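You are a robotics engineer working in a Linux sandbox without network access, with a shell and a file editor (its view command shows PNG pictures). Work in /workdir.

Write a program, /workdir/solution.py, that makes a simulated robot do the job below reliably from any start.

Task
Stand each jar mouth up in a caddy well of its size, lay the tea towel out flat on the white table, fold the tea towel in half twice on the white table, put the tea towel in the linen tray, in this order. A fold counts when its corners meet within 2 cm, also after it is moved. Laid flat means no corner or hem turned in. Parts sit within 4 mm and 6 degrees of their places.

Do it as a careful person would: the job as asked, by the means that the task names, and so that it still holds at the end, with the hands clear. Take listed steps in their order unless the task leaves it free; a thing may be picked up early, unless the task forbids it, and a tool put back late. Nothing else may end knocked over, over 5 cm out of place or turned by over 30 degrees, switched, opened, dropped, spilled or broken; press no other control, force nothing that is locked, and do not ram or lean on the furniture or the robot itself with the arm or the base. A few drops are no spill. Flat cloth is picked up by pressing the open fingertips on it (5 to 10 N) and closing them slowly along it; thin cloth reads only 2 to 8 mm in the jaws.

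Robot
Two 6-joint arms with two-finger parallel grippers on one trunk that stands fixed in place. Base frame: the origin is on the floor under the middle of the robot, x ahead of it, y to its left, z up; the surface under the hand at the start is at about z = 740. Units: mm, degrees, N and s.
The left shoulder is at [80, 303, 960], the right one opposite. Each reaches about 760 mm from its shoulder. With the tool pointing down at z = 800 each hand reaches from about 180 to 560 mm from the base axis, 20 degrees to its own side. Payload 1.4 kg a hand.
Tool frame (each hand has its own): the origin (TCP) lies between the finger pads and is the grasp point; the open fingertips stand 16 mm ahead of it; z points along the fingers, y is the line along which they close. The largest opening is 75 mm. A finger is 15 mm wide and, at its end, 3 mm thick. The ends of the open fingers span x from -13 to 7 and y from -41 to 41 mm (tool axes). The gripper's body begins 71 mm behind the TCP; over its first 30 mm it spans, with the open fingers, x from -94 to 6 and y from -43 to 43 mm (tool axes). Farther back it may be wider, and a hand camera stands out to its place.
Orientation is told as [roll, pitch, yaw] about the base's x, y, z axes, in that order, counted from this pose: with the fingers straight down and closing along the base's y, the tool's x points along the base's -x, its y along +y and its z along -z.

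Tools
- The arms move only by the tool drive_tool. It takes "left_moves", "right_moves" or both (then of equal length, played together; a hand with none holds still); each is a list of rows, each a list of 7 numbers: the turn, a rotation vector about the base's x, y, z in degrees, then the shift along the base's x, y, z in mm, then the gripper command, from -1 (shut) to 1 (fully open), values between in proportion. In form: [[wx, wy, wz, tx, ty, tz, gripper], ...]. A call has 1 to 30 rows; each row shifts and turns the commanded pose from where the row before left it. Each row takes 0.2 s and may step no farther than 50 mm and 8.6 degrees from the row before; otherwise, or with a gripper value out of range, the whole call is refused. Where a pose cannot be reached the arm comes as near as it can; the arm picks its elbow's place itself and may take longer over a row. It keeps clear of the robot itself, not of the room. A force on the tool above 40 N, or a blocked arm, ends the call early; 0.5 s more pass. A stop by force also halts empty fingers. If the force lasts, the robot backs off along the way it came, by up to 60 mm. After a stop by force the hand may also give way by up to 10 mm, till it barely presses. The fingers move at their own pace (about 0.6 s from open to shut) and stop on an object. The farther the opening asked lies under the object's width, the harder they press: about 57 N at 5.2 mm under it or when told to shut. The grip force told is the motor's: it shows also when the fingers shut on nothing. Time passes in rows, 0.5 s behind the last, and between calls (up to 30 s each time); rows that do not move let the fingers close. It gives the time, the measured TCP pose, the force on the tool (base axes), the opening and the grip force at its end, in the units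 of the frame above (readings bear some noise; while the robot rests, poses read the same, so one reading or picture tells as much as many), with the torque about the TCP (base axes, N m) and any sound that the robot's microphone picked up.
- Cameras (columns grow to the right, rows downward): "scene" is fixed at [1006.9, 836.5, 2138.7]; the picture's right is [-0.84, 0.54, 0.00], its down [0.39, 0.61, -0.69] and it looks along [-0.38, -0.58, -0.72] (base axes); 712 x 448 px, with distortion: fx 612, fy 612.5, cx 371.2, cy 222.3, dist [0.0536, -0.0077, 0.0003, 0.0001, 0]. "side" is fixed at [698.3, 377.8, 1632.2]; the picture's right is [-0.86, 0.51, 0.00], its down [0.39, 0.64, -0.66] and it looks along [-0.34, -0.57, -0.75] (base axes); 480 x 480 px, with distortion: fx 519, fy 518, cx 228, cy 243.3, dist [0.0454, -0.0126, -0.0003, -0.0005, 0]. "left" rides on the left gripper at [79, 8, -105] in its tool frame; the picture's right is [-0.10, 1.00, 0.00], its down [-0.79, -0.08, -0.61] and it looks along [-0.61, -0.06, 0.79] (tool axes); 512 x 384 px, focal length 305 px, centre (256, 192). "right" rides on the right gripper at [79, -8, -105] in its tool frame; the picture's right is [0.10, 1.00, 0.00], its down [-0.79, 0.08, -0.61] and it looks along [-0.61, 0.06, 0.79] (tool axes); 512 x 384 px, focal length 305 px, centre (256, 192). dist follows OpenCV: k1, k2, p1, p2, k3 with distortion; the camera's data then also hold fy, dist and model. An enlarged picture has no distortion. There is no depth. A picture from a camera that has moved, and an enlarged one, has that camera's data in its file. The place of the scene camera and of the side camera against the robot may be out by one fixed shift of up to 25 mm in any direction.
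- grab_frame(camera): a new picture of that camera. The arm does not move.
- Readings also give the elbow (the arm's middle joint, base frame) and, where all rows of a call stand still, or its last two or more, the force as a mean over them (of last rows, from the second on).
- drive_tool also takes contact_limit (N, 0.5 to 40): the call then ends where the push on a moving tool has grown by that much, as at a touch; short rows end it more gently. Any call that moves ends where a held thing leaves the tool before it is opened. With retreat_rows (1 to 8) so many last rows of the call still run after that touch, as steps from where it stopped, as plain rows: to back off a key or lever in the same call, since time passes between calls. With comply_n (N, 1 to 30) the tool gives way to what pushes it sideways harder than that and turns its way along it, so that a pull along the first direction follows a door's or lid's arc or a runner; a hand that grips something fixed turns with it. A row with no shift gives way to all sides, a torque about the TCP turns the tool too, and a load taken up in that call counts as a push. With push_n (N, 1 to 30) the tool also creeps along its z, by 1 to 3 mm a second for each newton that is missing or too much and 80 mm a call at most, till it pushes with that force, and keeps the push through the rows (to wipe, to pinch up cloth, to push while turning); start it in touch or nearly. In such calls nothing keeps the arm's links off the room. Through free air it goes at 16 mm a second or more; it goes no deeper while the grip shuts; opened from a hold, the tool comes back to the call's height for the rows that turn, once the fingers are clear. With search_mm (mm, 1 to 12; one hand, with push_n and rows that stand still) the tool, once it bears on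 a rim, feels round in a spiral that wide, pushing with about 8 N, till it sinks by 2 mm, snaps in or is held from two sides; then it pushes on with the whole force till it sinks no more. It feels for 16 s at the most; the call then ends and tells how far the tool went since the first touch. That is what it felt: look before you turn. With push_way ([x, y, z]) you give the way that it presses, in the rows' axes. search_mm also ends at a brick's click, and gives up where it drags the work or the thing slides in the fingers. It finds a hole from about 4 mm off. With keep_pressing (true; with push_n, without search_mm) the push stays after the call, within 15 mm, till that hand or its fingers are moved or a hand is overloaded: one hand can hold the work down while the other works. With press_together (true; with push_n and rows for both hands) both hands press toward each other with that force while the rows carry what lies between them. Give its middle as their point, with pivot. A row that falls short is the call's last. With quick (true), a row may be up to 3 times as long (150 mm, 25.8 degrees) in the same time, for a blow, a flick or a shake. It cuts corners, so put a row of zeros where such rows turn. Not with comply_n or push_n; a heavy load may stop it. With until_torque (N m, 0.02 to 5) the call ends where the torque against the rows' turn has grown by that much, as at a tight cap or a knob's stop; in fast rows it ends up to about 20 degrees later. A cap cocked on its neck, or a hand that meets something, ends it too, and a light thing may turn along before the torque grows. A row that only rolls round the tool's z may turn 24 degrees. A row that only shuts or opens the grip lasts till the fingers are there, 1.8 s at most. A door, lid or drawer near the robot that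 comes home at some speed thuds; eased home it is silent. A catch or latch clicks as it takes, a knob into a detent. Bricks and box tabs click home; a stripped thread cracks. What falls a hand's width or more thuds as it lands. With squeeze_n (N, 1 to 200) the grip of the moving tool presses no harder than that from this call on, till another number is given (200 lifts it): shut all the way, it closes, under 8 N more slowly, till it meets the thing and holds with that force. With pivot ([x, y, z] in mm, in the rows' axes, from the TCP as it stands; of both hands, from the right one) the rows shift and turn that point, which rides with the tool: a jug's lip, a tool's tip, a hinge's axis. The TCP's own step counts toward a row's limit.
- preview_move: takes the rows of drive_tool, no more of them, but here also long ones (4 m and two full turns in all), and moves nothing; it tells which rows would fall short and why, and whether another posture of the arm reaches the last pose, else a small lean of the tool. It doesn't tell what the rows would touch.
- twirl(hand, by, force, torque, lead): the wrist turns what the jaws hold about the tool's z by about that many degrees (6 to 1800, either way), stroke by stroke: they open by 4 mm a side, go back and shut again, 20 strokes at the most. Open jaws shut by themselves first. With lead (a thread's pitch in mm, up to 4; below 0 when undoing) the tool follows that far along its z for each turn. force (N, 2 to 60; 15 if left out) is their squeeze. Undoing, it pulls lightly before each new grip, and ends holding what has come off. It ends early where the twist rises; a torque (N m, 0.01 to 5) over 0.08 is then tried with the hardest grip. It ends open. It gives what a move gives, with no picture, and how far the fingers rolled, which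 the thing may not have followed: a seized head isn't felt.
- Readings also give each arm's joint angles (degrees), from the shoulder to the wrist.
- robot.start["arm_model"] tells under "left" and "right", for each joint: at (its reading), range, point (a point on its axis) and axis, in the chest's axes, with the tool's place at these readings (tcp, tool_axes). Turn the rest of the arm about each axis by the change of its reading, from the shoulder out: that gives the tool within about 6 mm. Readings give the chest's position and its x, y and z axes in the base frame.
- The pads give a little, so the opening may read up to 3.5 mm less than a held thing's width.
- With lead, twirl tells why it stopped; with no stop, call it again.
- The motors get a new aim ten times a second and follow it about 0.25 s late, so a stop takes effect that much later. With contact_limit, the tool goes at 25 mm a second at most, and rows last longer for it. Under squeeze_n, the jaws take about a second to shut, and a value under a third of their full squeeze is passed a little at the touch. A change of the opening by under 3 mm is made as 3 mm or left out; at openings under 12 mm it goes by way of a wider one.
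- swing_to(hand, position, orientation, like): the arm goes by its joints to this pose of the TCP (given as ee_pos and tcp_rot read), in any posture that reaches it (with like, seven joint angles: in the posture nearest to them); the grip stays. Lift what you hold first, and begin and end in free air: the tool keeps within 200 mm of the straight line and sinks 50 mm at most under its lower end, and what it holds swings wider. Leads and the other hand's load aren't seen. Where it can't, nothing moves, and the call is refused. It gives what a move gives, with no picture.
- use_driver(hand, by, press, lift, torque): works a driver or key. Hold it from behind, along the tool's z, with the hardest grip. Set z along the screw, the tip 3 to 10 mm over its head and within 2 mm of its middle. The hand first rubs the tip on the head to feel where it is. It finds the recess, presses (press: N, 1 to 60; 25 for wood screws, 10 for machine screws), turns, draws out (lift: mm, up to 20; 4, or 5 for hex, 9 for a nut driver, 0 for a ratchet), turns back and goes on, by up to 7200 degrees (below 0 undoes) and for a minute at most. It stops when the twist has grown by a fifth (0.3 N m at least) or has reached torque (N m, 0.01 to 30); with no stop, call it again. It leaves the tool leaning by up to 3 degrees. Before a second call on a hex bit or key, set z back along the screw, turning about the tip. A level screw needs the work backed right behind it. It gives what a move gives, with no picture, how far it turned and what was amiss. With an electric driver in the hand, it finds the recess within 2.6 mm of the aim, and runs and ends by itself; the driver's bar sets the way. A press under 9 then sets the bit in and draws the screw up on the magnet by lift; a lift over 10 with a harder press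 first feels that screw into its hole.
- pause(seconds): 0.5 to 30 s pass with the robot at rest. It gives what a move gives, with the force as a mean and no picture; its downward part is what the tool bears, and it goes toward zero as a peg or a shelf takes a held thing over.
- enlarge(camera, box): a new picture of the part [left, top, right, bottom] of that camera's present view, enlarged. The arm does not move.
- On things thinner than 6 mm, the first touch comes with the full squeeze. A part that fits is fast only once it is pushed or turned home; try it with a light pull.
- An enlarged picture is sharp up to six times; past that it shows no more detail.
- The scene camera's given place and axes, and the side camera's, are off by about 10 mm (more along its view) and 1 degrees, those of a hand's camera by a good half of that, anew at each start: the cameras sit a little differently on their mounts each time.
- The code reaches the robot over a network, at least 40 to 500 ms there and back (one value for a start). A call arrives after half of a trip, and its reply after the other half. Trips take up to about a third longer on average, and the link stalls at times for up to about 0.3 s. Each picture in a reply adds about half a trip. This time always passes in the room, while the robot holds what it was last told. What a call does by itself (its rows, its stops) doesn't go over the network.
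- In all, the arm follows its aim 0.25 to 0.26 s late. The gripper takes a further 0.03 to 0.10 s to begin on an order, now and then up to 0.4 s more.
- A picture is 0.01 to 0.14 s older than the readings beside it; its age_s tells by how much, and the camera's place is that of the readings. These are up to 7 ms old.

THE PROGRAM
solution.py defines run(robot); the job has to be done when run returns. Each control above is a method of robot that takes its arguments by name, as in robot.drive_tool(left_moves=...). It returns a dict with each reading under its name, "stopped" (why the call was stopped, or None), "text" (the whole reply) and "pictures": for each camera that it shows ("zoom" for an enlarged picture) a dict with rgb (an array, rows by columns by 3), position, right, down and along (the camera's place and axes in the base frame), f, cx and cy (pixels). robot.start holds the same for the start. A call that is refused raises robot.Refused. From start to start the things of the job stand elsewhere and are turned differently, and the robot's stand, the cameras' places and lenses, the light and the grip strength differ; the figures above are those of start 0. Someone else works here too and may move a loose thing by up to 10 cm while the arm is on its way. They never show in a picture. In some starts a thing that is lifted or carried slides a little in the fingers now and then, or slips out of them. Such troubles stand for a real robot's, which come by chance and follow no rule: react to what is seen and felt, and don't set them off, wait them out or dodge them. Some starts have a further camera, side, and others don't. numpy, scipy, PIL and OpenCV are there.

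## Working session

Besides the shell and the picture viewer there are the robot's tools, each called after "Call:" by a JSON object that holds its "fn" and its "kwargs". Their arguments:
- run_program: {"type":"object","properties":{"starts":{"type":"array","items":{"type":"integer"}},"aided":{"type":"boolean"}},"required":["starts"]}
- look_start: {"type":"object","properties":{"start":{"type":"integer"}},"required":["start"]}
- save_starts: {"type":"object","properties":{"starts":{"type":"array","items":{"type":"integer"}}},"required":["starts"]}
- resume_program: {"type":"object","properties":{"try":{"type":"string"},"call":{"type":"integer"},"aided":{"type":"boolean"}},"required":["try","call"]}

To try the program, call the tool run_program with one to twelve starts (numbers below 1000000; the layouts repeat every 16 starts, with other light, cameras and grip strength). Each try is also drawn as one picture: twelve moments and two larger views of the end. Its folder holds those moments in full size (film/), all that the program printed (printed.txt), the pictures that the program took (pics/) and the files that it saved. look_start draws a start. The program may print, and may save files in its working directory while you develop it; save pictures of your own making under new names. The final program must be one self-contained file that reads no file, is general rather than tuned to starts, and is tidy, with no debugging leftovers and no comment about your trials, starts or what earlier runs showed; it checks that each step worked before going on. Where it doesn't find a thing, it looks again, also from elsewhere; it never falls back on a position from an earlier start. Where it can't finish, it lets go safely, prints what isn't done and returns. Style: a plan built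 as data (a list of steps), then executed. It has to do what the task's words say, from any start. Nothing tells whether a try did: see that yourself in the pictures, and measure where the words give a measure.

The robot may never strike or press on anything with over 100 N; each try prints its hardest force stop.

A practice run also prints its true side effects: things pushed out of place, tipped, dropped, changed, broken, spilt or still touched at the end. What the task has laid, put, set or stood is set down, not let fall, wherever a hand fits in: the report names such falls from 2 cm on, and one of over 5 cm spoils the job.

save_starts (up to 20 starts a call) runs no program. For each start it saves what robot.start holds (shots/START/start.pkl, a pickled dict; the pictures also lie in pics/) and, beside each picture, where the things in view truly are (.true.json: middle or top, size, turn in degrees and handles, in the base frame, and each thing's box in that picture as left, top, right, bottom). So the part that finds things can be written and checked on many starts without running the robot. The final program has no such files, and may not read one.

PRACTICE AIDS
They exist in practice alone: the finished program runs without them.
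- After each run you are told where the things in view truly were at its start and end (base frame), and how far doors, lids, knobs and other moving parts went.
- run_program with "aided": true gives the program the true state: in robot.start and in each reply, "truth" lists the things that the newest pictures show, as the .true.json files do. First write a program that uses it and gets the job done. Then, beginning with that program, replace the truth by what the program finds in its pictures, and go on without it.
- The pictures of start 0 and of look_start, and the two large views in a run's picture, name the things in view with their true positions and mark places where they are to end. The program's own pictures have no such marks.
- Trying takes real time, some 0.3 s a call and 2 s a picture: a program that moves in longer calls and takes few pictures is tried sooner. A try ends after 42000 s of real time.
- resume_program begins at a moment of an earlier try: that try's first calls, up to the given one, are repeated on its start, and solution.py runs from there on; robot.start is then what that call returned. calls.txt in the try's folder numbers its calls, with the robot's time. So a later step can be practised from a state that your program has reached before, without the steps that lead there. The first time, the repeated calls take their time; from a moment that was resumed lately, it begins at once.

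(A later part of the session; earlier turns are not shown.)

```bash
cd /workdir; cat src/30_view.py src/35_calib.py src/40_find.py
```

```text
# ---------------------------------------------------------------------------------------- pictures

def picture_pose(picture):
    left, _, right = np.linalg.svd(np.array([picture[k] for k in ("right", "down", "along")]).T)
    return np.array(picture["position"], float), left @ right


def sample(image, pixels, outside=np.nan):
    """The image's values at pixel positions, which are given in an array of any shape."""
    shape = pixels.shape[:-1]
    grid = np.clip(pixels, -1e4, 1e4).astype(np.float32).reshape(-1, shape[-1], 2)
    values = cv2.remap(image, grid, None, cv2.INTER_LINEAR, borderValue=(outside,) * 4)
    return values.reshape(shape + image.shape[2:])


def blur(image, sigma):
    return cv2.GaussianBlur(image.astype(np.float32), (0, 0), sigma)


def disc(radius):
    size = 2 * max(int(round(radius)), 1) + 1
    return cv2.getStructuringElement(cv2.MORPH_ELLIPSE, (size, size))


class Camera:
    """A camera that is fixed in the room or, with `arm`, rides on a hand."""

    def __init__(self, name, picture, arm=None):
        self.name, self.arm = name, arm
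        self.given_pose = picture_pose(picture)
        self.focal, self.centre = picture["f"], np.array([picture["cx"], picture["cy"]])
        self.size = np.array(picture["rgb"].shape[1::-1])
        self.error = np.zeros(6)

    def pose(self, read=None, sense=None):
        if self.arm:
            joints = self.arm.joints if read is None else self.arm.to_true(read, sense)
            return self.arm.camera(joints)
        position, axes = self.given_pose
        return position + axes @ self.error[:3], axes @ from_rotvec(self.error[3:])

    def pixels(self, points, pose):
        """Where points show in the whole picture, from one camera pose or from many."""
        position, axes = pose
        local = (points - position[..., None, :]) @ axes
        return self.centre + self.focal * local[..., :2] / np.maximum(local[..., 2:], 1.0)

    def clear_of_fingers(self, points, pose, margin=15):
        """Which points a hand's camera shows past its own fingers."""
        column, row = np.moveaxis(self.pixels(points, pose), -1, 0)
        beside = abs(column - self.centre[0])
        lowest = 150 + np.where(beside < 55, 120, np.maximum(beside - 110, 0))
        return (beside < self.centre[0] - margin) & (row > margin) & (row < lowest)


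class View:
    """An undistorted picture with the pose of its camera and the places of the arms in it."""

    def __init__(self, camera, picture, arms):
        self.camera, self.rgb = camera, np.asarray(picture["rgb"], np.uint8)
        self.focal, self.centre = picture["f"], np.array([picture["cx"], picture["cy"]]) - 0.5
        self.size = np.array(self.rgb.shape[1::-1])
        self.filled = np.ones(self.rgb.shape[:2], np.uint8)
        if picture.get("dist") is not None:
            ideal = np.array([[self.focal, 0, self.centre[0]], [0, self.focal, self.centre[1]], UP])
            lens = ideal.copy()
            lens[1, 1] = picture["fy"]
            self.rgb, self.filled = (cv2.undistort(image, lens, np.array(picture["dist"], float), None, ideal)
                                     for image in (self.rgb, self.filled))
        self.postures = [(arm, arm.read, arm.sense, arm.width) for arm in arms]
        self.posture = ()
        if camera.arm:
            (position, axes), (place, mount) = picture_pose(picture), CAMERA_MOUNT[camera.name]
            tool = axes @ mount.T
            self.posture = (camera.arm.inverse(position - tool @ place, tool), camera.arm.sense)
        self.refresh()

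    def refresh(self):
        """Takes over the latest calibration."""
        self.position, self.axes = self.camera.pose(*self.posture)
        return self

    def depth(self, points):
        return (points - self.position) @ self.axes[:, 2]

    def scale(self, point):
        """Pixels to the mm at a point."""
        return self.focal / max(self.depth(point), 1.0)

    def project(self, points):
        local = (points - self.position) @ self.axes
        return self.centre + self.focal * local[..., :2] / np.maximum(local[..., 2:], 1e-2)

    def shows(self, point):
        return self.depth(point) > 40 and (abs(2 * self.project(point) - self.size) < self.size).all()

    def rays(self, pixels):
        return at_height((np.asarray(pixels, float) - self.centre) / self.focal, 1.0) @ self.axes.T

    def on_plane(self, pixels, z):
        rays = self.rays(pixels)
        return self.position + rays * (z - self.position[2]) / np.minimum(rays[..., 2:], -1e-3)

    def unhidden(self):
        """1 where the picture shows the room, 0 where the robot may be in the way."""
        rim = heading(np.arange(0, 2 * np.pi, np.pi / 4))[:, :2] @ self.axes[:, :2].T
        slab = np.stack(np.meshgrid(np.linspace(-1, 1, 5), np.linspace(-1, 1, 15)), -1) * TRUNK_HALF
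        mast = np.linspace(at_height(MAST_PLACE, TRUNK_TOP), at_height(MAST_PLACE, 1500.0), 8)
        bodies = [np.array([at_height(TRUNK_MIDDLE + slab, z) for z in (TRUNK_BOTTOM, TRUNK_TOP)]),
                  mast[:, None] + MAST_RADIUS * rim]
        for arm, read, sense, width in self.postures:
            centres, radii = arm.balls(arm.to_true(read, sense), width)
            parts = [range(7), range(5, 10), range(10, 17), range(15, 20), range(20, 24)]
            if arm is not self.camera.arm:
                parts += [range(20, 27), range(27, 30), (25, 26, 30, 31), range(31, 37), range(36, 41)]
                bodies.append(np.array([centres[-1], arm.base - 40 * UP])[:, None] + 46 * rim)
            bodies += [centres[part, None] + (radii[part, None, None] + 3) * rim for part in map(list, parts)]
        mask = cv2.erode(self.filled, disc(2))
        for body in bodies:
            body = body[self.depth(body) > 15]
            if len(body) > 2:
                cv2.fillConvexPoly(mask, cv2.convexHull(self.project(body).astype(np.int32)), 0)
        return mask.astype(np.float32)

    def find_edges(self, image, points, normals, reach):
        """Looks across an outline for the steepest drop in brightness, going outward.

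        The outline is level; `normals` point out of it. Returns the pixels found, the outline's
        normals in the picture and the strength of each edge (0 where there is none).
        """
        pixels = self.project(points)
        along = unit(self.project(points + 0.5 * np.cross(normals, UP)) - pixels)
        across = along[:, ::-1] * [-1, 1]
        across *= np.sign(((self.project(points + 0.5 * normals) - pixels) * across).sum(1))[:, None]
        offsets = np.arange(-np.ceil(reach) - 1, np.ceil(reach) + 1.1, 0.5)
        profile = sample(image, pixels[:, None] + offsets[:, None] * across[:, None])
        drop = np.nan_to_num(profile[:, :-2] - profile[:, 2:])
        best = drop[:, 1:-1].argmax(axis=1) + 1
        before, peak, after = (drop[np.arange(len(best)), best + i] for i in (-1, 0, 1))
        valid = ~np.isnan(profile).any(axis=1) & (peak >= np.maximum(before, after))
        shift = offsets[best + 1] + 0.25 * (before - after) / np.minimum(before - 2 * peak + after, -1e-6)
        return pixels + (shift * valid)[:, None] * across, across, peak * valid * (self.depth(points) > 40)


# ------------------------------------------------------------------------------------- calibration

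CADDY_HALF, CADDY_TOP = np.array([143.0, 40.0]), TABLE_Z + 34
WELL_PLACES, WELL_RADII = np.array([-110.0, -48.0, 23.0, 101.0]), np.array([22.0, 22.0, 29.0, 29.0])
TABLE_HALF = np.array([465.0, 290.0])
TRAY_HALF, TRAY_TOP, TRAY_FLOOR = np.array([127.5, 107.5]), TABLE_Z + 25, TABLE_Z + 4

OFFSET_SPREAD = np.array([1.5, 0.7, 0.9, 2.0, 2.5, 5.0]) * DEG
MOUNT_SPREAD = np.array([5, 4, 6, 0.4 * DEG, 0.4 * DEG, 0.4 * DEG])
STAND_SPREAD = np.array([20, 20, 25, 1.5 * DEG, 1.5 * DEG, 1.5 * DEG])
JOINT_SCATTER = np.array([0.08, 0.08, 0.1, 0.15, 0.12, 0.12]) * DEG


@dataclass
class Outline:
    """A level edge of a thing, in its own axes; the colour mix falls off along the normals."""
    points: np.ndarray
    normals: np.ndarray
    mix: tuple
    is_rim: bool = False


def rectangle_outline(half, z, step, mix, inset=4.0, is_rim=False):
    points, normals = [], []
    for axis, sign in itertools.product((0, 1), (-1, 1)):
        for t in np.arange(inset - half[1 - axis], half[1 - axis] - inset, step):
            points.append(np.roll([sign * half[axis], t], axis))
            normals.append(np.roll([sign, 0], axis))
    return Outline(at_height(points, z), at_height(normals, 0.0), mix, is_rim)


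def well_outline():
    ring = heading(np.arange(0, 2 * np.pi, np.pi / 16))
    points = [radius * ring + [x, 0, CADDY_TOP] for x, radius in zip(WELL_PLACES, WELL_RADII)]
    return Outline(np.vstack(points), np.vstack([-ring] * 4), (1, 0, 0))


class Landmark:
    """A rigid, oblong thing of known shape; `place` is its x, y and heading."""

    def __init__(self, place, half, top, outlines):
        self.place, self.half, self.top, self.outlines = np.array(place, float), half, top, outlines

    @classmethod
    def caddy(cls, place):
        edge = rectangle_outline(CADDY_HALF, CADDY_TOP, 7, (1, 0, -0.6))
        return cls(place, CADDY_HALF, CADDY_TOP, [well_outline(), edge])

    @classmethod
    def table(cls, place):
        return cls(place, TABLE_HALF, TABLE_Z, [rectangle_outline(TABLE_HALF, TABLE_Z, 14, (0, 0.4, 0.6))])

    @classmethod
    def tray(cls, place):
        rim = rectangle_outline(TRAY_HALF, TRAY_TOP, 7, (0.3, 0.4, 0.3), inset=18, is_rim=True)
        return cls(place, TRAY_HALF, TRAY_TOP, [rim])

    @property
    def axes(self):
        return turn_about(2, self.place[2])

    @property
    def middle(self):
        return at_height(self.place, self.top)

    @property
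    def corners(self):
        return self.to_room(at_height(self.half * [[1, 1], [-1, 1], [-1, -1], [1, -1]], self.top))

    @property
    def edges(self):
        """The points of all outlines, their normals and the colour mix that shows each best."""
        return (np.vstack([self.to_room(outline.points) for outline in self.outlines]),
                np.vstack([outline.normals for outline in self.outlines]) @ self.axes.T,
                np.vstack([[outline.mix] * len(outline.points) for outline in self.outlines]))

    def to_room(self, points):
        return points @ self.axes.T + at_height(self.place, 0.0)

    def to_own(self, points):
        return (points - at_height(self.place, 0.0)) @ self.axes

    def outside(self, points):
        """How far points lie outside the footprint; below 0 inside it."""
        beyond = abs(self.to_own(at_height(points, 0.0))[..., :2]) - self.half
        return norm(np.maximum(beyond, 0)) + np.minimum(beyond.max(axis=-1), 0)


def solve_pose(view, points, pixels, across, tolerance):
    """Shifts a view's pose till points fall on their edges. Returns the weighted system and misses."""
    firmness = np.diag(1 / np.array([40, 40, 40, 8 * DEG, 8 * DEG, 8 * DEG]) ** 2) * 10
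    for step in range(5):
        local = (points - view.position) @ view.axes
        lever = across * view.focal / local[:, 2:]
        pull = at_height(lever, -(lever * local[:, :2]).sum(1) / local[:, 2]) @ view.axes.T
        misses = ((view.project(points) - pixels) * across).sum(axis=1)
        system = np.column_stack([-pull, np.cross(pull, points - view.position), misses])
        system /= np.sqrt(1 + (misses / tolerance) ** 2)[:, None]
        if step < 4:
            slopes = system[:, :6]
            change = -np.linalg.solve(slopes.T @ slopes + firmness, slopes.T @ system[:, 6])
            view.position, view.axes = view.position + change[:3], from_rotvec(change[3:]) @ view.axes
    return system, misses


def match_outline(view, landmark, reach):
    """The camera's pose in a landmark's axes and the root of its information matrix, or None."""
    picture = blur(view.rgb, 0.9)
    picture[view.unhidden() == 0] = np.nan
    images = [picture @ np.float32(outline.mix) for outline in landmark.outlines]
    fine = max(0.5, 0.25 * view.scale(landmark.middle))
    for span in np.geomspace(max(reach, 4 * fine), 4 * fine, 5):
        found, shown = [], 0
        for outline, image in zip(landmark.outlines, images):
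            points, normals = landmark.to_room(outline.points), outline.normals @ landmark.axes.T
            if outline.is_rim:
                normals = normals * np.sign(((view.position - points) * normals).sum(1))[:, None]
            pixels, across, strength = view.find_edges(image, points, normals, span)
            found.append(np.hstack([points, pixels, across])[strength > 3.5])
            shown += np.isfinite(sample(image, view.project(points))).sum()
        found = np.vstack(found)
        if len(found) < 25:
            return None
        system, misses = solve_pose(view, found[:, :3], found[:, 3:5], found[:, 5:], span / 4)
    good = (abs(misses) < 2 * fine).sum()
    if good < max(25, 0.45 * shown):
        return None
    root = np.linalg.qr(system, mode="r")[:6] / (0.6 * fine * np.sqrt(good / 15))
    return landmark, landmark.to_own(view.position), landmark.axes.T @ view.axes, root


class Calibration:
    """Fits joint offsets, camera mounts and the landmarks' places to all sightings so far."""

    def __init__(self, arms, cameras):
        self.unknowns = [(arm.offset, OFFSET_SPREAD) for arm in arms]
        self.unknowns += [(arm.mount_error, MOUNT_SPREAD) for arm in arms]
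        self.unknowns += [(camera.error, STAND_SPREAD) for camera in cameras if not camera.arm]
        self.sightings, self.fingertips = [], {}
        self.solve()

    def add_landmark(self, landmark):
        self.unknowns.append((landmark.place, None))
        return landmark

    def spread_over(self, *blocks):
        """A Jacobian over all unknowns, from pairs of an unknown and its block."""
        height = len(blocks[0][1])
        return np.hstack([sum((block for owner, block in blocks if owner is values),
                              np.zeros((height, len(values)))) for values, _ in self.unknowns])

    def slopes(self, camera, posture, landmark):
        """How a camera's pose against a landmark changes with the unknowns, and with joint scatter."""
        position, axes = camera.pose(*posture)
        slide = np.zeros((6, 3))
        slide[:2, :2], slide[:3, 2], slide[5, 2] = np.eye(2), np.cross(UP, position - landmark.middle), 1
        if not camera.arm:
            blocks, scatter = [(camera.error, block_diag(axes, axes))], np.zeros((6, 6))
        else:
            joints = camera.arm.to_true(*posture)
            swing, tool = camera.arm.jacobian(joints, position), camera.arm.forward(joints)[1]
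            blocks = [(camera.arm.offset, swing), (camera.arm.mount_error, block_diag(tool, tool))]
            scatter = swing * JOINT_SCATTER
        return self.spread_over((landmark.place, -slide), *blocks), scatter

    def sighting_system(self, camera, posture, matches):
        position, axes = camera.pose(*posture)
        rows, scatters = [], []
        for landmark, seen_from, seen_axes, root in matches:
            gap = np.concatenate([position - landmark.to_room(seen_from),
                                  to_rotvec(axes @ (landmark.axes @ seen_axes).T)])
            slopes, scatter = self.slopes(camera, posture, landmark)
            rows.append(np.column_stack([root[:, :6] @ slopes, root[:, :6] @ gap + root[:, 6]]))
            scatters.append(root[:, :6] @ scatter)
        scatter = np.vstack(scatters)
        return np.linalg.solve(np.linalg.cholesky(np.eye(len(scatter)) + scatter @ scatter.T),
                               np.vstack(rows))

    def fingertip_system(self, camera, pixels):
        arm, nudge = camera.arm, 1e-4

        def predicted():
            return camera.pixels(SEEN_FINGERTIPS, arm.camera_in_tool()).ravel()

        now, slopes = predicted(), np.zeros((4, 6))
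        for i in range(6):
            arm.mount_error[i] += nudge
            slopes[:, i] = (predicted() - now) / nudge
            arm.mount_error[i] -= nudge
        return np.column_stack([self.spread_over((arm.mount_error, slopes)), now - pixels.ravel()])

    def solve(self):
        firmness = np.concatenate([[1e-6, 1e-6, 1e-2] if spread is None else spread ** -2.0
                                   for _, spread in self.unknowns])
        for tolerance in (300, 30, 6, 3, 3):
            drift = np.concatenate([values * (spread is not None) for values, spread in self.unknowns])
            systems = [self.sighting_system(*sighting) for sighting in self.sightings]
            systems += [self.fingertip_system(*item) for item in self.fingertips.items()]
            system = np.vstack(systems + [np.zeros((1, len(drift) + 1))])
            system /= np.sqrt(1 + (system[:, -1:] / tolerance) ** 2)
            slopes, self.misses = system[:, :-1], system[:, -1]
            self.covariance = np.linalg.inv(slopes.T @ slopes + np.diag(firmness))
            change = -self.covariance @ (slopes.T @ self.misses + firmness * drift)
            for values, _ in self.unknowns:
                values += change[:len(values)]
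                change = change[len(values):]

    def register(self, view, landmarks, reach_mm=8.0):
        """Adds what a view shows of some landmarks; returns those that were recognised."""
        start, matches = (view.position, view.axes), []
        for landmark in landmarks:
            view.position, view.axes = start
            reach = reach_mm * view.focal / norm(landmark.middle - view.position)
            matches.append(match_outline(view, landmark, reach))
        matches = [match for match in matches if match]
        if matches:
            self.sightings.append((view.camera, view.posture, matches))
        view.refresh()
        return [match[0] for match in matches]

    def worth(self, camera, joints, landmark):
        """How much a picture of a landmark, taken from these joint angles, would teach."""
        slopes, _ = self.slopes(camera, (joints - camera.arm.offset, np.zeros(6)), landmark)
        slopes = slopes / np.array([2, 2, 2, 0.3 * DEG, 0.3 * DEG, 0.3 * DEG])[:, None]
        return np.linalg.slogdet(np.eye(6) + slopes @ self.covariance @ slopes.T)[1]


SEEN_FINGERTIPS = np.array([[4.0, -39.0, 16.0], [4.0, 39.0, 16.0]])


def find_fingertips(camera, views):
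    """The pixels of the two open fingertips, which stay dark while the background changes."""
    brightest = blur(np.sort([view.rgb.mean(axis=2, dtype=np.float32) for view in views], 0)[-2:].mean(0), 0.7)
    tips = []
    for expected in camera.pixels(SEEN_FINGERTIPS, camera.arm.camera_in_tool()):
        grid = expected + np.stack(np.meshgrid(*[np.arange(-36, 36, 0.25)] * 2), axis=-1)
        patch = sample(brightest, grid)
        dark = patch < (np.percentile(patch, 3) + np.median(patch)) / 2
        _, labels = cv2.connectedComponents(dark.astype(np.uint8))
        at_foot = labels[-1][dark[-1]]
        if not len(at_foot):
            return None
        finger = grid[labels == np.bincount(at_foot).argmax()]
        top = np.sort(finger[:, 1])[min(20, len(finger) - 1)]
        if top < grid[4, 0, 1]:
            return None
        tips.append([finger[finger[:, 1] < top + 4, 0].mean() + 0.5, top + 0.5])
    return np.array(tips)


# ---------------------------------------------------------------------------- finding rigid things

def find_round_holes(view):
    """Middles and radii of dark, wooden, round spots at the height of the caddy's top."""
    picture = blur(view.rgb, 0.8)
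    red, warmth = picture[..., 0].copy(), (picture[..., 0] - picture[..., 2]) / (picture[..., 0] + 10)
    ring, holes = heading(np.arange(0, 2 * np.pi, 0.4)), []
    for level in range(40, 235, 10):
        contours, _ = cv2.findContours((red < level).astype(np.uint8), cv2.RETR_LIST, cv2.CHAIN_APPROX_NONE)
        for contour in contours:
            if not 24 <= len(contour) <= 900:
                continue
            outline = view.on_plane(contour[:, 0], CADDY_TOP)[:, :2]
            if not 30 < np.ptp(outline, axis=0).max() < 100:
                continue
            middle, (short, long), angle = cv2.fitEllipse(outline.astype(np.float32))
            if not (30 < short < 85 and long < 1.4 * short):
                continue
            roughness = norm((outline - middle) @ turn_about(2, angle * DEG)[:2, :2] / [short, long]).std() * 2
            middle, radius = at_height(middle, CADDY_TOP), (short + long) / 4
            inner, outer = (view.project(middle + k * radius * ring) for k in (0.6, 1.22))
            if (roughness < 0.06 and np.median(sample(red, inner, 255)) < level
                    and np.median(sample(warmth, outer, 0)) > 0.2):
                holes.append((roughness, middle, radius))
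    kept = []
    for _, middle, radius in sorted(holes, key=lambda hole: hole[0]):
        if all(norm(middle - other) > 25 for other, _ in kept):
            kept.append((middle, radius))
    return kept[:8]


def find_caddy(view):
    """The caddy's place as the view shows it, with the wells it was told by; or None."""
    holes, best = find_round_holes(view), None
    for first, last in itertools.permutations(range(len(holes)), 2):
        for i, j in ((0, 3), (0, 2), (1, 3)):
            step = (holes[last][0] - holes[first][0]) / (WELL_PLACES[j] - WELL_PLACES[i])
            scale, origin = norm(step), holes[first][0] - WELL_PLACES[i] * step
            wells, score = {}, -abs(np.log(scale))
            for well, (x, size) in enumerate(zip(WELL_PLACES, WELL_RADII)):
                for middle, radius in holes:
                    misfit = norm(middle - origin - x * step) / 6 + abs(radius / scale - size) / 5
                    if misfit < 1.3:
                        wells[well], score = middle, score + 2 - misfit
            if 0.75 < scale < 1.33 and len(wells) >= 3 and (best is None or score > best[0]):
                best = (score, [origin[0], origin[1], bearing(step)], wells)
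    return best and best[1:]


def align_to_wells(view, caddy, wells):
    """Shifts a view's pose till the caddy's wells lie where they were seen."""
    pixels = view.project(np.array(list(wells.values())))
    points = caddy.to_room(np.array([[WELL_PLACES[well], 0, CADDY_TOP] for well in wells]))
    solve_pose(view, points.repeat(2, 0), pixels.repeat(2, 0), np.tile(np.eye(2), (len(wells), 1)), 100)


class Grid:
    """A level square of cells, onto which pictures are mapped as if seen from above."""

    def __init__(self, middle, half, cell):
        self.cell, self.origin = cell, np.asarray(middle, float)[:2] - half
        steps = np.arange(0, 2 * half + cell / 2, cell)
        self.points = self.origin + np.stack(np.meshgrid(steps, steps), axis=-1)

    def map(self, view, image, z, outside=0.0):
        return sample(image, view.project(at_height(self.points, z)), outside)

    def shown(self, view, z):
        """Which cells a view shows at height z."""
        return (self.map(view, view.unhidden(), z) > 0.9) & (view.depth(at_height(self.points, z)) > 50)

    def merge(self, views, z, feature):
        """The mean of a feature of the mapped pictures; steep views count most."""
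        total = weight = 0.0
        for view in views:
            scale = self.cell * view.focal / max(view.position[2] - z, 200)
            colours = self.map(view, blur(view.rgb, max(0.6, 0.25 * scale)), z)
            steepness = unit(view.position - at_height(self.points, z))[..., 2]
            share = np.float32(cv2.erode(np.uint8(self.shown(view, z)), disc(2)) * steepness)
            total, weight = total + share * feature(colours), weight + share
        return total / (weight + 0.2)

    def to_room(self, cells):
        return self.origin + self.cell * np.asarray(cells, float)

    def to_cells(self, points):
        return (np.asarray(points)[..., :2] - self.origin) / self.cell


def best_rectangle(grid, evidence, half, allowed):
    """The score and place of the oblong whose sides have most `evidence(outward normal)`."""
    middle, size = (len(allowed) - 1) / 2, allowed.shape
    reach, best = np.round(half / grid.cell).astype(int), (-np.inf, None)
    for degrees in np.arange(0, 180, grid.cell / half[0] / DEG):
        warp = cv2.getRotationMatrix2D((middle, middle), degrees, 1)
        axes, score = turn_about(2, degrees * DEG)[:2, :2], 0
        for axis, way in itertools.product((0, 1), (1, -1)):
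            side = cv2.blur(cv2.warpAffine(evidence(np.float32(way * axes[:, axis])), warp, size),
                            tuple(np.roll([1, 2 * reach[1 - axis] - 3], axis).tolist()))
            score = score + np.sqrt(np.maximum(np.roll(side, -way * reach[axis], 1 - axis), 0)) / 4
        _, peak, _, cell = cv2.minMaxLoc(score * cv2.warpAffine(np.float32(allowed), warp, size))
        if peak > best[0]:
            best = (peak, [*grid.to_room(middle + axes @ (np.array(cell) - middle)), degrees * DEG])
    return best


def edge_directions(shade):
    slopes = np.array(np.gradient(blur(shade, 0.8))[::-1])
    return slopes / (np.hypot(*slopes) + 0.04)


def find_moved_caddy(views, caddy):
    """The score and place of the best match of the caddy's edges near where it was."""
    grid, best = Grid(caddy.middle, 300, 3), (-np.inf, None)
    slopes = grid.merge(views, CADDY_TOP, lambda colours: edge_directions(np.log(colours + 20) @ [2, 0, -1.2]))
    for turn in np.arange(-45, 46, 1.5) * DEG:
        points, normals, _ = Landmark.caddy(caddy.place + [0, 0, turn]).edges
        pattern = np.zeros((111, 111, 2), np.float32)
        columns, rows = np.rint(grid.to_cells(points)).astype(int).T - 45
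        pattern[rows, columns] = -normals[:, :2] / len(points)
        _, peak, _, cell = cv2.minMaxLoc(cv2.matchTemplate(np.float32(np.dstack(slopes)), pattern, cv2.TM_CCORR))
        best = max(best, (peak, [*grid.to_room(np.add(cell, 55)), caddy.place[2] + turn]))
    return best


def find_table(views, caddy):
    """The white table is the bright oblong that the caddy stands on or at."""
    grid = Grid(caddy.middle, 1150, 8)
    slopes = grid.merge(views, TABLE_Z, lambda colours: edge_directions(np.log(colours[..., 1:].mean(axis=2) + 20)))
    near_caddy = norm(grid.points - caddy.middle[:2]) < norm(TABLE_HALF) + 80
    return best_rectangle(grid, lambda normal: -np.tensordot(normal, slopes, 1), TABLE_HALF, near_caddy)


def find_tray(views, table, caddy):
    """The tray's walls show as a dark, colourless frame."""
    def dark_line(colours):
        shade = np.log(colours + 20)
        tint = shade[..., 2] - shade[..., 0]
        coloured = cv2.dilate(np.uint8(abs(tint - cv2.blur(tint, (41, 41))) > 0.2), disc(3))
        depth = cv2.morphologyEx(shade[..., 1], cv2.MORPH_BLACKHAT, disc(7))
        return np.clip(depth / 0.4 - 0.15, 0, 1) * (1 - coloured)

    grid = Grid(table.middle, 600, 4)
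    lines = grid.merge(views, (TRAY_TOP + TRAY_FLOOR) / 2, dark_line)
    lines *= (table.outside(grid.points) < -4) & (caddy.outside(grid.points) > 25)
    return best_rectangle(grid, lambda normal: lines, TRAY_HALF - 2, table.outside(grid.points) < -30)
```

```bash
cd /workdir; cat src/42_jars_see.py src/43_close.py src/45_room.py src/50_station.py src/55_survey.py
```

```text
# ------------------------------------------------------------------------------------ seeing jars

@dataclass(frozen=True)
class JarKind:
    name: str
    radius: float
    height: float

    @property
    def shoulder(self):
        return self.height - 22

    @property
    def profile(self):
        """Height and radius of the outer edges of the foot, the shoulder and the lip."""
        return (0.7, self.radius - 0.7), (self.shoulder, self.radius), (self.height - 0.5, self.radius - 3.5)

    @property
    def rings(self):
        """Height and radius of the dark rings that the glass shows at its lip and its shoulder."""
        return (self.height - 1.5, self.radius - 4.7), (self.shoulder + 1, self.radius - 1)


JAR_KINDS = (JarKind("small", 21.0, 66.0), JarKind("large", 28.0, 94.0))


@dataclass(eq=False)
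class Jar:
    kind: JarKind
    foot: np.ndarray
    well: int = None

    @property
    def top(self):
        return self.foot[2] + self.kind.height

    def distance(self, points):
        return outside_prism(norm(points[..., :2] - self.foot[:2]) - self.kind.radius, points[..., 2] - self.top)


def dark_lines(view, point, tolerance):
    """How much each pixel lies on, or within `tolerance` mm of, a thin dark line near a point."""
    scale = view.scale(point)
    shade = np.log(blur(view.rgb, max(0.5, 0.3 * scale)).mean(axis=2) + 20)
    depth = cv2.morphologyEx(shade, cv2.MORPH_BLACKHAT, disc(max(2, 2.2 * scale)))
    depth = np.maximum(depth - 1.5 * np.median(depth), 0)
    lines = blur(depth / (depth + 0.12), max(0.5, tolerance * scale))
    return np.where(view.unhidden() > 0, lines, np.float32(np.nan))


def jar_lines(kind, foot, eye, axes=np.eye(3)):
    """The dark lines of a jar as seen from `eye`, from its foot: points and their weights."""
    toward = (eye - foot) @ axes
    angles = np.arange(0, 2 * np.pi, np.pi / 14)
    graze = np.arccos(min(kind.radius / norm(toward[:2]), 1))
    (lip, lip_radius), (shoulder, shoulder_radius) = kind.rings
    parts = [at_height(lip_radius * heading(angles), lip),
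             at_height(shoulder_radius * heading(bearing(toward) + np.linspace(-1.8, 1.8, 16)), shoulder)]
    parts += [(kind.radius - 0.8) * heading(bearing(toward) + way * graze)
              + np.linspace(4, shoulder, 12)[:, None] * UP for way in (1, -1)]
    return np.vstack(parts) @ axes.T


def jar_scores(view, lines, kind, feet, axes=np.eye(3)):
    """How well jars at these places, all near each other, match a view, and the share of them in sight."""
    points = jar_lines(kind, feet.mean(axis=0), view.position, axes)
    values = sample(lines, view.project(feet[:, None] + points))
    return np.nan_to_num(values).mean(axis=1), np.isfinite(values).mean(axis=1)


def square_steps(reach, step):
    steps = np.arange(-round(reach / step), round(reach / step) + 1) * step
    return at_height(np.stack(np.meshgrid(steps, steps), axis=-1).reshape(-1, 2), 0.0)


def fit_jar(views, kind, foot, reach, tolerance):
    """The place near `foot` where an upright jar matches the views best, and how far it stands out."""
    maps = [(view, dark_lines(view, foot, tolerance)) for view in views]

    def scores(feet):
        total, shown = sum((np.array(jar_scores(view, lines, kind, feet)) for view, lines in maps), np.zeros((2, len(feet))))
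        return total / (shown + 0.1)

    for span, step in ((reach, 1.5), (1.5, 0.25)):
        feet = foot + square_steps(span, step)
        foot = feet[scores(feet).argmax()]
    around = scores(foot + 9 * heading(np.arange(0, 2 * np.pi, np.pi / 8)))
    return foot, scores(foot[None])[0] - around.mean()


def jar_candidates(views, table, kind, count=5):
    """The places on or by the table where the views show most of a jar's lip and shoulder."""
    grid, score = Grid(table.middle, 600, 2), 0.0
    maps = [(view, dark_lines(view, view.on_plane(view.size / [2, 3], TABLE_Z), 1.5)) for view in views]
    for (height, radius), share in zip(kind.rings, (1.0, 0.5)):
        total = weight = 0.0
        for view, lines in maps:
            mapped = grid.map(view, lines, TABLE_Z + height, np.nan)
            total, weight = total + np.nan_to_num(mapped), weight + np.isfinite(mapped)
        distance = norm(square_steps(radius + 12, grid.cell)) - radius
        ring, band = (np.exp(-0.5 * (distance / width) ** 2) for width in (1.5, 6.0))
        kernel = (ring / ring.sum() - band / band.sum()).reshape(round(len(ring) ** 0.5), -1)
        score = score + share * cv2.filter2D(np.float32(total / (weight + 0.5)), -1, kernel)
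    score *= table.outside(grid.points) < 100
    peaks = score == cv2.dilate(score, disc(8))
    return at_height(grid.points[peaks][np.argsort(-score[peaks])[:count]], TABLE_Z)


# -------------------------------------------------------------------------- measuring at close range

def rigid_moves(points, pivot, axes=np.eye(3)):
    """How points move with shifts along, and turns about, three axes through a pivot."""
    return np.concatenate([np.repeat(axes.T[:, None], len(points), 1), np.cross(axes.T[:, None], points - pivot)])


def edge_profiles(image, pixels, across, reach):
    """The drop of an image along lines across an outline, in steps of half a pixel."""
    offsets = np.arange(-reach - 0.5, reach + 0.6, 0.5)[:, None]
    lines = pixels[:, None] + offsets * across[:, None]
    profile = np.mean([sample(image, lines + k * across[:, None, ::-1] * [-1, 1]) for k in range(-2, 3)], axis=0)
    return np.nan_to_num(profile[:, :-2] - profile[:, 2:])


def best_change(view, points, across, moves, spreads, merits):
    """The amounts of some moves that bring an outline onto its best edges, and the mean merit there."""
    random, rows = np.random.default_rng(0), np.arange(len(points))
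    levers = ((view.project(points + 0.01 * moves) - view.project(points)) * across).sum(-1) * 100 * spreads[:, None]
    best = np.zeros((1, len(spreads)))
    for pixels, count in ((100, 12000), (5, 3000), (2.5, 2000), (1.2, 1500), (0.6, 1000), (0.3, 600)):
        firmness = levers @ levers.T * len(spreads) / (len(points) * pixels ** 2) + np.eye(len(spreads))
        steps = random.normal(size=(count, len(spreads))) @ np.linalg.inv(np.linalg.cholesky(firmness))
        changes = np.vstack([best, best[random.integers(len(best), size=count)] + steps])
        width = 2 * int(min(pixels, 5) * 0.7) + 1
        lenient = np.pad(cv2.dilate(np.float32(merits), np.ones((1, width), np.uint8)), ((0, 0), (1, 1)))
        columns = np.clip(np.rint(2 * changes @ levers) + lenient.shape[1] // 2, 0, lenient.shape[1] - 1)
        scores = lenient[rows, columns.astype(np.int16)].mean(axis=1)
        order = np.argsort(0.01 * (changes ** 2).sum(axis=1) - scores)[:count // 60]
        best = changes[order]
    return best[0] * spreads, scores[order[0]]


def jar_silhouette(view, kind, foot, axes):
    """Points along the outer edge of a jar as a view shows it, and the edge's normals in the picture."""
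    toward = (view.position - foot) @ axes
    graze = np.arccos(min(kind.radius / norm(toward[:2]), 1))
    ring, sides = heading(np.arange(0, 2 * np.pi, np.pi / 22)), heading(bearing(toward) + np.array([graze, -graze]))
    parts = [(at_height(radius * ring, z), np.cross(UP, ring)) for z, radius in kind.profile]
    parts += [(at_height(kind.radius * sides, z), [UP, UP]) for z in np.arange(4, kind.shoulder, 3.5)]
    points, tangents = (np.vstack(part) @ axes.T for part in zip(*parts))
    pixels = view.project(foot + points)
    hull = cv2.convexHull(np.float32(pixels))
    across = unit(view.project(foot + points + 0.1 * tangents) - pixels)[:, ::-1] * [-1, 1]
    across *= np.sign(((pixels - pixels.mean(axis=0)) * across).sum(axis=1))[:, None]
    outer = np.array([cv2.pointPolygonTest(hull, pixel, True) < 0.4 for pixel in pixels.tolist()])
    return foot + points[outer], across[outer]


def measure_jar(view, kind, foot, axes, spreads, lowest=0.0):
    """A jar's foot and axes from a close view of it above some height, and how clearly it shows."""
    shade = np.log(blur(view.rgb, 0.7).mean(axis=2) + 20)
    for spread in (np.array(spreads), 0.3 * np.array(spreads)):
        points, across = jar_silhouette(view, kind, foot, axes)
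        shown = np.isfinite(sample(shade, view.project(points))) & (points[:, 2] > lowest)
        if shown.sum() < 15:
            return foot, axes, 0.0
        points, across = points[shown], across[shown]
        edges = abs(edge_profiles(shade, view.project(points), across, 45))
        edges /= edges + 0.03
        beyond = np.max([np.roll(edges, -k, axis=1) for k in range(6, 11)], axis=0)
        pivot = foot + kind.shoulder * axes[:, 2]
        change, clarity = best_change(view, points, across, rigid_moves(points, pivot, axes), spread,
                                      edges - 0.6 * beyond)
        turn = from_rotvec(axes @ change[3:])
        foot, axes = pivot + axes @ change[:3] + turn @ (foot - pivot), turn @ axes
    return foot, axes, clarity


def behind_jar(eye, points, kind, foot):
    """Which points an upright jar hides or distorts, as seen from `eye`."""
    beads = foot[..., None, None, :] + np.linspace(0.2, 0.85, 4)[:, None, None] * kind.height * UP
    eye = eye[..., None, None, :]
    return (norm(np.cross(beads - eye, unit(points - eye))) < kind.radius + 5).any(axis=-2)


def measure_caddy(view, caddy, jars, pivot, spreads):
    """By what shift and turn about a pivot a view shows the caddy off its place, and how clearly."""
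    picture, total, clarity = np.log(blur(view.rgb, 0.8) + 20), np.zeros(6), 0.0
    picture[view.unhidden() == 0] = np.nan
    for spread in (np.array(spreads), np.minimum(spreads, [2, 2, 1, 0.1 * DEG, 0.1 * DEG, 0.7 * DEG])):
        points, normals, mixes = caddy.edges
        points = pivot + total[:3] + (points - pivot) @ from_rotvec(total[3:]).T
        shown = np.isfinite(sample(picture, view.project(points))[:, 0])
        for jar in jars:
            shown &= ~behind_jar(view.position, points, jar.kind, jar.foot)
        if shown.sum() < 20:
            return total, 0.0
        points, normals, pixels = points[shown], normals[shown], view.project(points[shown])
        across = unit(view.project(points + 0.5 * np.cross(normals, UP)) - pixels)[:, ::-1] * [-1, 1]
        across *= np.sign(((view.project(points + 0.5 * normals) - pixels) * across).sum(axis=1))[:, None]
        drops = edge_profiles(picture, pixels, across, int(6 + 3 * spread[0] * view.scale(pivot)))
        edges = np.maximum((drops * mixes[shown, None]).sum(axis=2), 0)
        change, clarity = best_change(view, points, across, rigid_moves(points, pivot + total[:3]), spread,
                                      edges / (edges + 0.05))
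        total += change
    return total, clarity


# ---------------------------------------------------------------------------------------- the room

SAFE_RADIUS, SAFE_HEIGHT = 490.0, TABLE_Z + 105


class Room:
    """What is known to stand around the robot."""

    def __init__(self):
        self.table = self.tray = self.caddy = self.jars = None
        self.towel = np.zeros((0, 2))

    def move_caddy(self, place):
        self.caddy.place[:] = place
        for jar in self.jars:
            if jar.well is not None:
                jar.foot = well_foot(self.caddy, jar.well)

    def from_towel(self, points):
        """Level distance from points to the towel, as it was last seen."""
        return norm(points[..., None, :2] - self.towel).min(axis=-1, initial=1e3)

    def before_wall(self, points):
        """How far points lie short of the wall, which runs along the table's far edge."""
        away = self.table.axes[:, 1] * np.sign(self.table.axes[:, 1] @ self.table.middle)
        return TABLE_HALF[1] - (points - self.table.middle) @ away

    def free_space(self, points, ignore=()):
        """Distance from points to the nearest thing, the table's top aside."""
        height = points[..., 2]
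        beside = abs(points[..., :2] - TRUNK_MIDDLE) - TRUNK_HALF
        gaps = [outside_prism(outside_prism(beside[..., 0], beside[..., 1]),
                              np.maximum(height - TRUNK_TOP, TRUNK_BOTTOM - height)),
                norm(points[..., :2] - MAST_PLACE) - MAST_RADIUS - 30]
        if self.table:
            gaps.append(self.before_wall(points))
        for box in (self.caddy, self.tray):
            if box and box not in ignore:
                gaps.append(outside_prism(box.outside(points), height - box.top))
        if self.jars is None:
            gaps.append(height - SAFE_HEIGHT)
        for jar in self.jars or ():
            if jar not in ignore:
                gaps.append(jar.distance(points))
        return np.min(gaps, axis=0)

    def clearance(self, arm, joints, opening=FULL_OPENING, ignore=(), lift=0.0):
        """Distance from an arm to the nearest thing.

        The fingertips may touch the table, and count as higher by `lift` against all else.
        """
        centres, radii = arm.balls(joints, opening)
        over_table = centres[..., 2] - TABLE_Z + np.where(radii < 6, 25, 0)
        gaps = np.minimum(self.free_space(centres + np.outer(radii < 9, lift * UP), ignore), over_table)
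        if not self.table:
            gaps = np.minimum(gaps, SAFE_RADIUS - norm((centres - arm.base)[..., :2]))
        return np.minimum((gaps - radii).min(axis=-1), arm.own_gap(centres, radii))


def gap_between(arm, joints, other, other_joints, openings=(FULL_OPENING, FULL_OPENING)):
    """Distance between the two arms."""
    (mine, my_radii), (theirs, their_radii) = arm.balls(joints, openings[0]), other.balls(other_joints, openings[1])
    squares = ((mine ** 2).sum(-1)[..., :, None] + (theirs ** 2).sum(-1)[..., None, :]
               - 2 * mine @ np.swapaxes(theirs, -1, -2))
    return (np.sqrt(np.maximum(squares, 0)) - my_radii[:, None] - their_radii).min(axis=(-1, -2))


# -------------------------------------------------------------------------- getting about, looking

FOLDED = np.array([0, -35, 115, 75, 0, 0]) * DEG


class Station:
    """The robot at its table: safe travel, pictures and the calibration."""

    def __init__(self, robot):
        self.rig, self.room = Rig(robot), Room()
        self.arms = self.rig.arms
        hands = {arm.name: arm for arm in self.arms}
        self.cameras = {name: Camera(name, picture, hands.get(name))
                        for name, picture in robot.start["pictures"].items()}
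        self.fixed = [camera for camera in self.cameras.values() if not camera.arm]
        self.calibration = Calibration(self.arms, self.cameras.values())
        self.random = np.random.default_rng(0)

    def clearance(self, arm, joints, opening=FULL_OPENING, ignore=()):
        """Distance from an arm to the room and to the other arm as it stands."""
        other = self.rig.other(arm)
        return np.minimum(self.room.clearance(arm, joints, opening, ignore),
                          gap_between(arm, joints, other, other.joints, (opening, other.width)) - 5)

    def route(self, arm, goal, ignore=()):
        """A joint path to the goal that keeps clear, by way of raised postures if need be."""
        start, opening = arm.joints, max(arm.opening, arm.width)
        ends = self.clearance(arm, np.array([start, goal]), opening, ignore)

        def detours(q):
            position, tool = arm.forward(q)
            poses = [position + 50 * UP, position + 110 * UP, position - 70 * tool[:, 2] + 40 * UP]
            postures = [q] + [arm.inverse(p, tool) for p in poses]
            postures += [q - np.array([0, lift, 0, 0, 0, 0]) * DEG for lift in (15, 30)]
            postures.append(np.concatenate([q[:1], FOLDED[1:]]))
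            return [p for p in postures if p is q or arm.slack(p) > 0]

        def length(vias):
            return abs(np.diff([start, *vias, goal], axis=0)).max(axis=1).sum()

        for vias in sorted(itertools.product(detours(start), detours(goal)), key=length):
            legs = zip((start, *vias), (*vias, goal))
            path = np.vstack([np.linspace(a, b, int(abs(b - a).max() / (2.5 * DEG)) + 2) for a, b in legs])
            way = np.concatenate([[0], np.cumsum(norm(np.diff(arm.forward(path)[0], axis=0)))])
            needed = np.minimum(22, np.minimum(ends[0] + 0.1 * way, ends[1] + 0.1 * (way[-1] - way)) - 3)
            if (self.clearance(arm, path, opening, ignore) > needed).all():
                return path
        raise Trouble(f"the {arm.name} arm has no clear way")

    def travel(self, arm, goal, ignore=(), speed=1.0, rest=1):
        if abs(goal - arm.joints).max() > 1.5 * DEG:
            self.rig.follow({arm: self.route(arm, goal, ignore)}, speed, rest=rest)

    def visit(self, arm, postures):
        """Travels to the first of some postures to which there is a clear way; returns its number."""
        for number, posture in enumerate(postures[:6]):
            try:
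                path = self.route(arm, posture)
            except Trouble:
                continue
            if abs(posture - arm.joints).max() > 1.5 * DEG:
                self.rig.follow({arm: path}, rest=2)
            return number
        raise Trouble(f"the {arm.name} arm has no clear way")

    def park(self, *arms, showing=np.zeros((0, 3))):
        """Folds arms away, each where it hides least of some points from the fixed cameras."""
        for arm in arms or self.arms:
            postures = FOLDED + np.outer([55, 90, 125, 20], [arm.side * DEG, 0, 0, 0, 0, 0])
            centres, radii = arm.balls(postures, arm.width)
            cost = 0.03 * abs(postures - arm.joints).max(axis=1) + [0, 0.03, 0.06, 0.06]
            for camera in self.fixed if len(showing) else ():
                eye = camera.pose()[0]
                beside = norm(np.cross(centres[:, :, None] - eye, unit(showing - eye)))
                cost += (beside < radii[:, None] + 15).any(axis=1).mean(axis=1)
            self.visit(arm, postures[np.argsort(cost + 9 * (self.clearance(arm, postures) < 25))])

    def let_go(self, *arms):
        """Opens hands and lifts those that are low off whatever is under them."""
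        for arm in arms or self.arms:
            if arm.opening < FULL_OPENING:
                self.rig.set_jaws({arm: min(max(arm.width + 18, 45), FULL_OPENING)})
            position, tool = arm.pose
            path = arm.inverse(np.linspace(position, at_height(position, SAFE_HEIGHT + 45), 12), tool)
            path = path[np.minimum.accumulate(arm.slack(path)) > min(arm.slack(arm.joints), 0) - 2 * DEG]
            if position[2] < SAFE_HEIGHT + 35:
                self.rig.follow({arm: path}, speed=0.4)
            arm.opening = FULL_OPENING

    def look(self, camera, around=None):
        """A new view; with points `around`, enlarged to what holds them, or None if they are out of sight."""
        if around is not None:
            pixels = camera.pixels(around, camera.pose())
            low, high = (np.clip(edge, 0, camera.size).astype(int) for edge in (pixels.min(0), pixels.max(0)))
            if (high - low).min() < 12:
                return None
            if (camera.size / (high - low)).min() > 1.3:
                reply = self.rig.call("enlarge", camera=camera.name, box=[*low.tolist(), *high.tolist()])
                return View(camera, reply["pictures"]["zoom"], self.arms)
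        return View(camera, self.rig.call("grab_frame", camera=camera.name)["pictures"][camera.name], self.arms)

    def watch(self, around):
        """Views of some points from the fixed cameras."""
        return [view for view in (self.look(camera, around) for camera in self.fixed) if view]

    def viewpoints(self, arm, points, weights=1.0, margin=15):
        """Clear postures that show much of some points, and how steeply they show each (0: not at all)."""
        camera = self.cameras[arm.name]
        joints = self.random.uniform([-1.1, -0.9, 0.7, 0, -0.6, -1.75], [1.1, 1.2, 2.6, 1.45, 0.6, 1.75], (12000, 6))
        joints[:, 0] += bearing(points.mean(axis=0) - arm.base)
        joints = joints[arm.slack(joints) > 0]
        eyes, axes = arm.camera(joints)
        seen = camera.clear_of_fingers(points, (eyes, axes), margin)
        best = np.argsort(-(seen * weights).sum(axis=1), kind="stable")[:500]
        best = best[self.clearance(arm, joints[best]) > 28]
        sight = unit(eyes[best, None] - points)
        steepness = seen[best] * sight[..., 2]
        for z in (TRUNK_BOTTOM, TRUNK_TOP):
            crossing = points + sight * (z - points[:, 2:]) / np.maximum(sight[..., 2:], 1e-3)
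            steepness *= (abs(crossing[..., :2] - TRUNK_MIDDLE) > TRUNK_HALF).any(axis=-1) | (eyes[best, 2:] < z)
        return joints[best], steepness

    def overlook(self, arms, points, enlarged=False):
        """Views, one for each arm listed, that together show as much of some points as can be."""
        views, times_seen = [], np.zeros(len(points))
        for arm in arms:
            weights = 1 / (1 + 3 * times_seen) ** 2
            joints, steepness = self.viewpoints(arm, points, weights)
            if not steepness.any():
                continue
            gain = np.sqrt(steepness) @ weights * (1 - 0.03 * abs(joints - arm.joints).max(axis=1))
            order = np.argsort(-gain)
            times_seen += steepness[order[self.visit(arm, joints[order])]]
            views.append(self.look(self.cameras[arm.name], surroundings(points, 30) if enlarged else None))
        return [view for view in views if view]


def surroundings(points, margin, rise=0.0):
    """The corners of boxes around points, for choosing what to enlarge."""
    steps = np.array(list(itertools.product((-margin, margin), (-margin, margin), (0, rise))))
    return (np.reshape(points, (-1, 1, 3)) + steps).reshape(-1, 3)


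# ------------------------------------------------------------------------- getting to know the room

def sight_caddy(station, view):
    """Registers the caddy in a view whose pose may still be far out; tells whether it was seen."""
    room, calibration = station.room, station.calibration
    found = view and find_caddy(view)
    if found:
        room.caddy = room.caddy or calibration.add_landmark(Landmark.caddy(found[0]))
        align_to_wells(view, room.caddy, found[1])
    if not (found and calibration.register(view, [room.caddy], reach_mm=7)):
        return False
    calibration.solve()
    return True


def search_caddy(station):
    """Sweeps the hands' cameras over the table till one shows the caddy."""
    for pitch, swivel, arm in itertools.product((75, 55), (0, -35, 35, -70, 70), station.arms):
        posture = np.array([swivel * arm.side, -35, 118, pitch, 0, 0]) * DEG
        if station.clearance(arm, posture) > 25:
            station.travel(arm, posture)
            if sight_caddy(station, station.look(station.cameras[arm.name])):
                return arm
    raise Trouble("the caddy is not in sight")


def calibrate_arm(station, arm, wanted=4):
    """Shows the caddy to a hand's camera from the postures that tell most about the arm."""
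    camera, calibration, views, seen, failed = station.cameras[arm.name], station.calibration, [], 0, []

    def worth(joints):
        return (calibration.worth(camera, joints, caddy) - 0.4 * abs(joints - arm.joints).max()
                - sum(4 * np.exp(-norm(arm.camera(joints)[0] - eye) / 100) for eye in failed))

    for _ in range(3 * wanted):
        caddy = station.room.caddy
        wells = caddy.to_room(np.array([[x, y, CADDY_TOP] for x in range(-135, 136, 45) for y in (-25, 25)]))
        postures, steepness = station.viewpoints(arm, wells, margin=15 if seen else 35)
        lowest = steepness.min(axis=1)
        if not lowest.any():
            continue
        station.visit(arm, sorted(postures[lowest > min(0.45, 0.75 * lowest.max())][:60], key=worth, reverse=True))
        views.append(station.look(camera))
        view = views[-1]
        if view.scale(caddy.middle) < 0.62:
            view = station.look(camera, surroundings(caddy.corners, 25 if seen > 1 else 70))
        if not sight_caddy(station, view):
            failed.append(views[-1].position)
        elif (seen := seen + 1) == wanted:
            break
    if seen < 2:
        raise Trouble(f"the {arm.name} camera did not make out the caddy")
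    return views


def calibrate_on_caddy(station):
    """Calibrates all cameras and both arms; fixed cameras that miss the caddy are given up."""
    first, views = search_caddy(station), []
    for arm in (first, station.rig.other(first)):
        station.park(station.rig.other(arm))
        views += calibrate_arm(station, arm)
        around = at_height(arm.base, TABLE_Z) + square_steps(600, 100)
        views += station.overlook([arm] * 2, around[(around[:, 0] > 0) & (norm(around - arm.base) < 700)])
    corners = station.room.caddy.corners
    station.park(showing=corners)
    for camera in list(station.fixed):
        sight_caddy(station, station.look(camera, surroundings(corners, 130)))
        if not sight_caddy(station, station.look(camera, surroundings(corners, 30))):
            station.fixed.remove(camera)
    return views + [station.look(camera) for camera in station.fixed]


def table_points(table, step=90):
    points = table.to_room(at_height(square_steps(TABLE_HALF[0], step), TABLE_Z))
    return points[table.outside(points) < 0]


def calibrate_on_table(station, views):
    """Finds the table and refines the calibration on its edges and on the fingertips."""
    room, calibration = station.room, station.calibration
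    clarity, place = find_table([view.refresh() for view in views], room.caddy)
    if clarity < 0.35:
        raise Trouble("the white table is not in sight")
    room.table = calibration.add_landmark(Landmark.table(place))
    views = views + station.overlook(station.arms * 2, table_points(room.table))
    for arm in station.arms:
        camera = station.cameras[arm.name]
        tips = find_fingertips(camera, [view for view in views if view.camera is camera])
        if tips is not None:
            calibration.fingertips[camera] = tips
    earlier = len(calibration.sightings)
    for reach in (22, 8):
        del calibration.sightings[earlier:]
        for view in views:
            calibration.register(view.refresh(), [room.table, room.caddy], reach)
        calibration.solve()
    if calibration.misses.std() > 1.6:
        raise Trouble("the pictures do not agree with each other")
    return [view.refresh() for view in views]


def locate_tray(station, views):
    room = station.room
    clarity, place = find_tray(views, room.table, room.caddy)
    if clarity < 0.3:
        raise Trouble("the linen tray is not in sight")
    room.tray = Landmark.tray(place)


def locate_jars(station, views):
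    """Finds the jars that stand on the table; those in wells stay as they are known."""
    room, found = station.room, []
    for kind in JAR_KINDS:
        for foot in jar_candidates(views, room.table, kind):
            found.append((*fit_jar([view for view in views if view.shows(foot + 50 * UP)], kind, foot, 5, 1.0), kind))
    room.jars = [jar for jar in room.jars or () if jar.well is not None]
    for foot, contrast, kind in sorted(found, key=lambda candidate: -candidate[1]):
        jar = Jar(kind, foot)
        wells = sum(fits(jar, well) for well in range(len(WELL_PLACES)))
        if (contrast > 0.055 and room.free_space(foot) > kind.radius - 5
                and sum(other.kind is kind for other in room.jars) < wells):
            room.jars.append(jar)


def locate_caddy(station, arms, views=()):
    """Finds the caddy again near where it was, with the fixed cameras and those of some arms."""
    caddy = station.room.caddy
    around = surroundings(caddy.corners, 90)
    views = [*views, *station.watch(around), *station.overlook(arms, around)]
    clarity, place = find_moved_caddy(views, caddy)
    if clarity > 0.18:
        station.room.move_caddy(place)


def look_for_jars(station):
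    """Looks for the loose jars around where they were, then all over the table."""
    room = station.room
    near = np.array([jar.foot + step for jar in room.jars if jar.well is None for step in square_steps(100, 100)])
    views = []
    for points in [near] * bool(len(near)) + [table_points(room.table)] * 2:
        views += station.overlook(station.arms * 2, points)
        locate_jars(station, views)
        if len(room.jars) == len(WELL_PLACES):
            return


def survey(station):
    views = calibrate_on_table(station, calibrate_on_caddy(station))
    locate_tray(station, views)
    locate_jars(station, views)
    if len(station.room.jars) < len(WELL_PLACES):
        look_for_jars(station)
```

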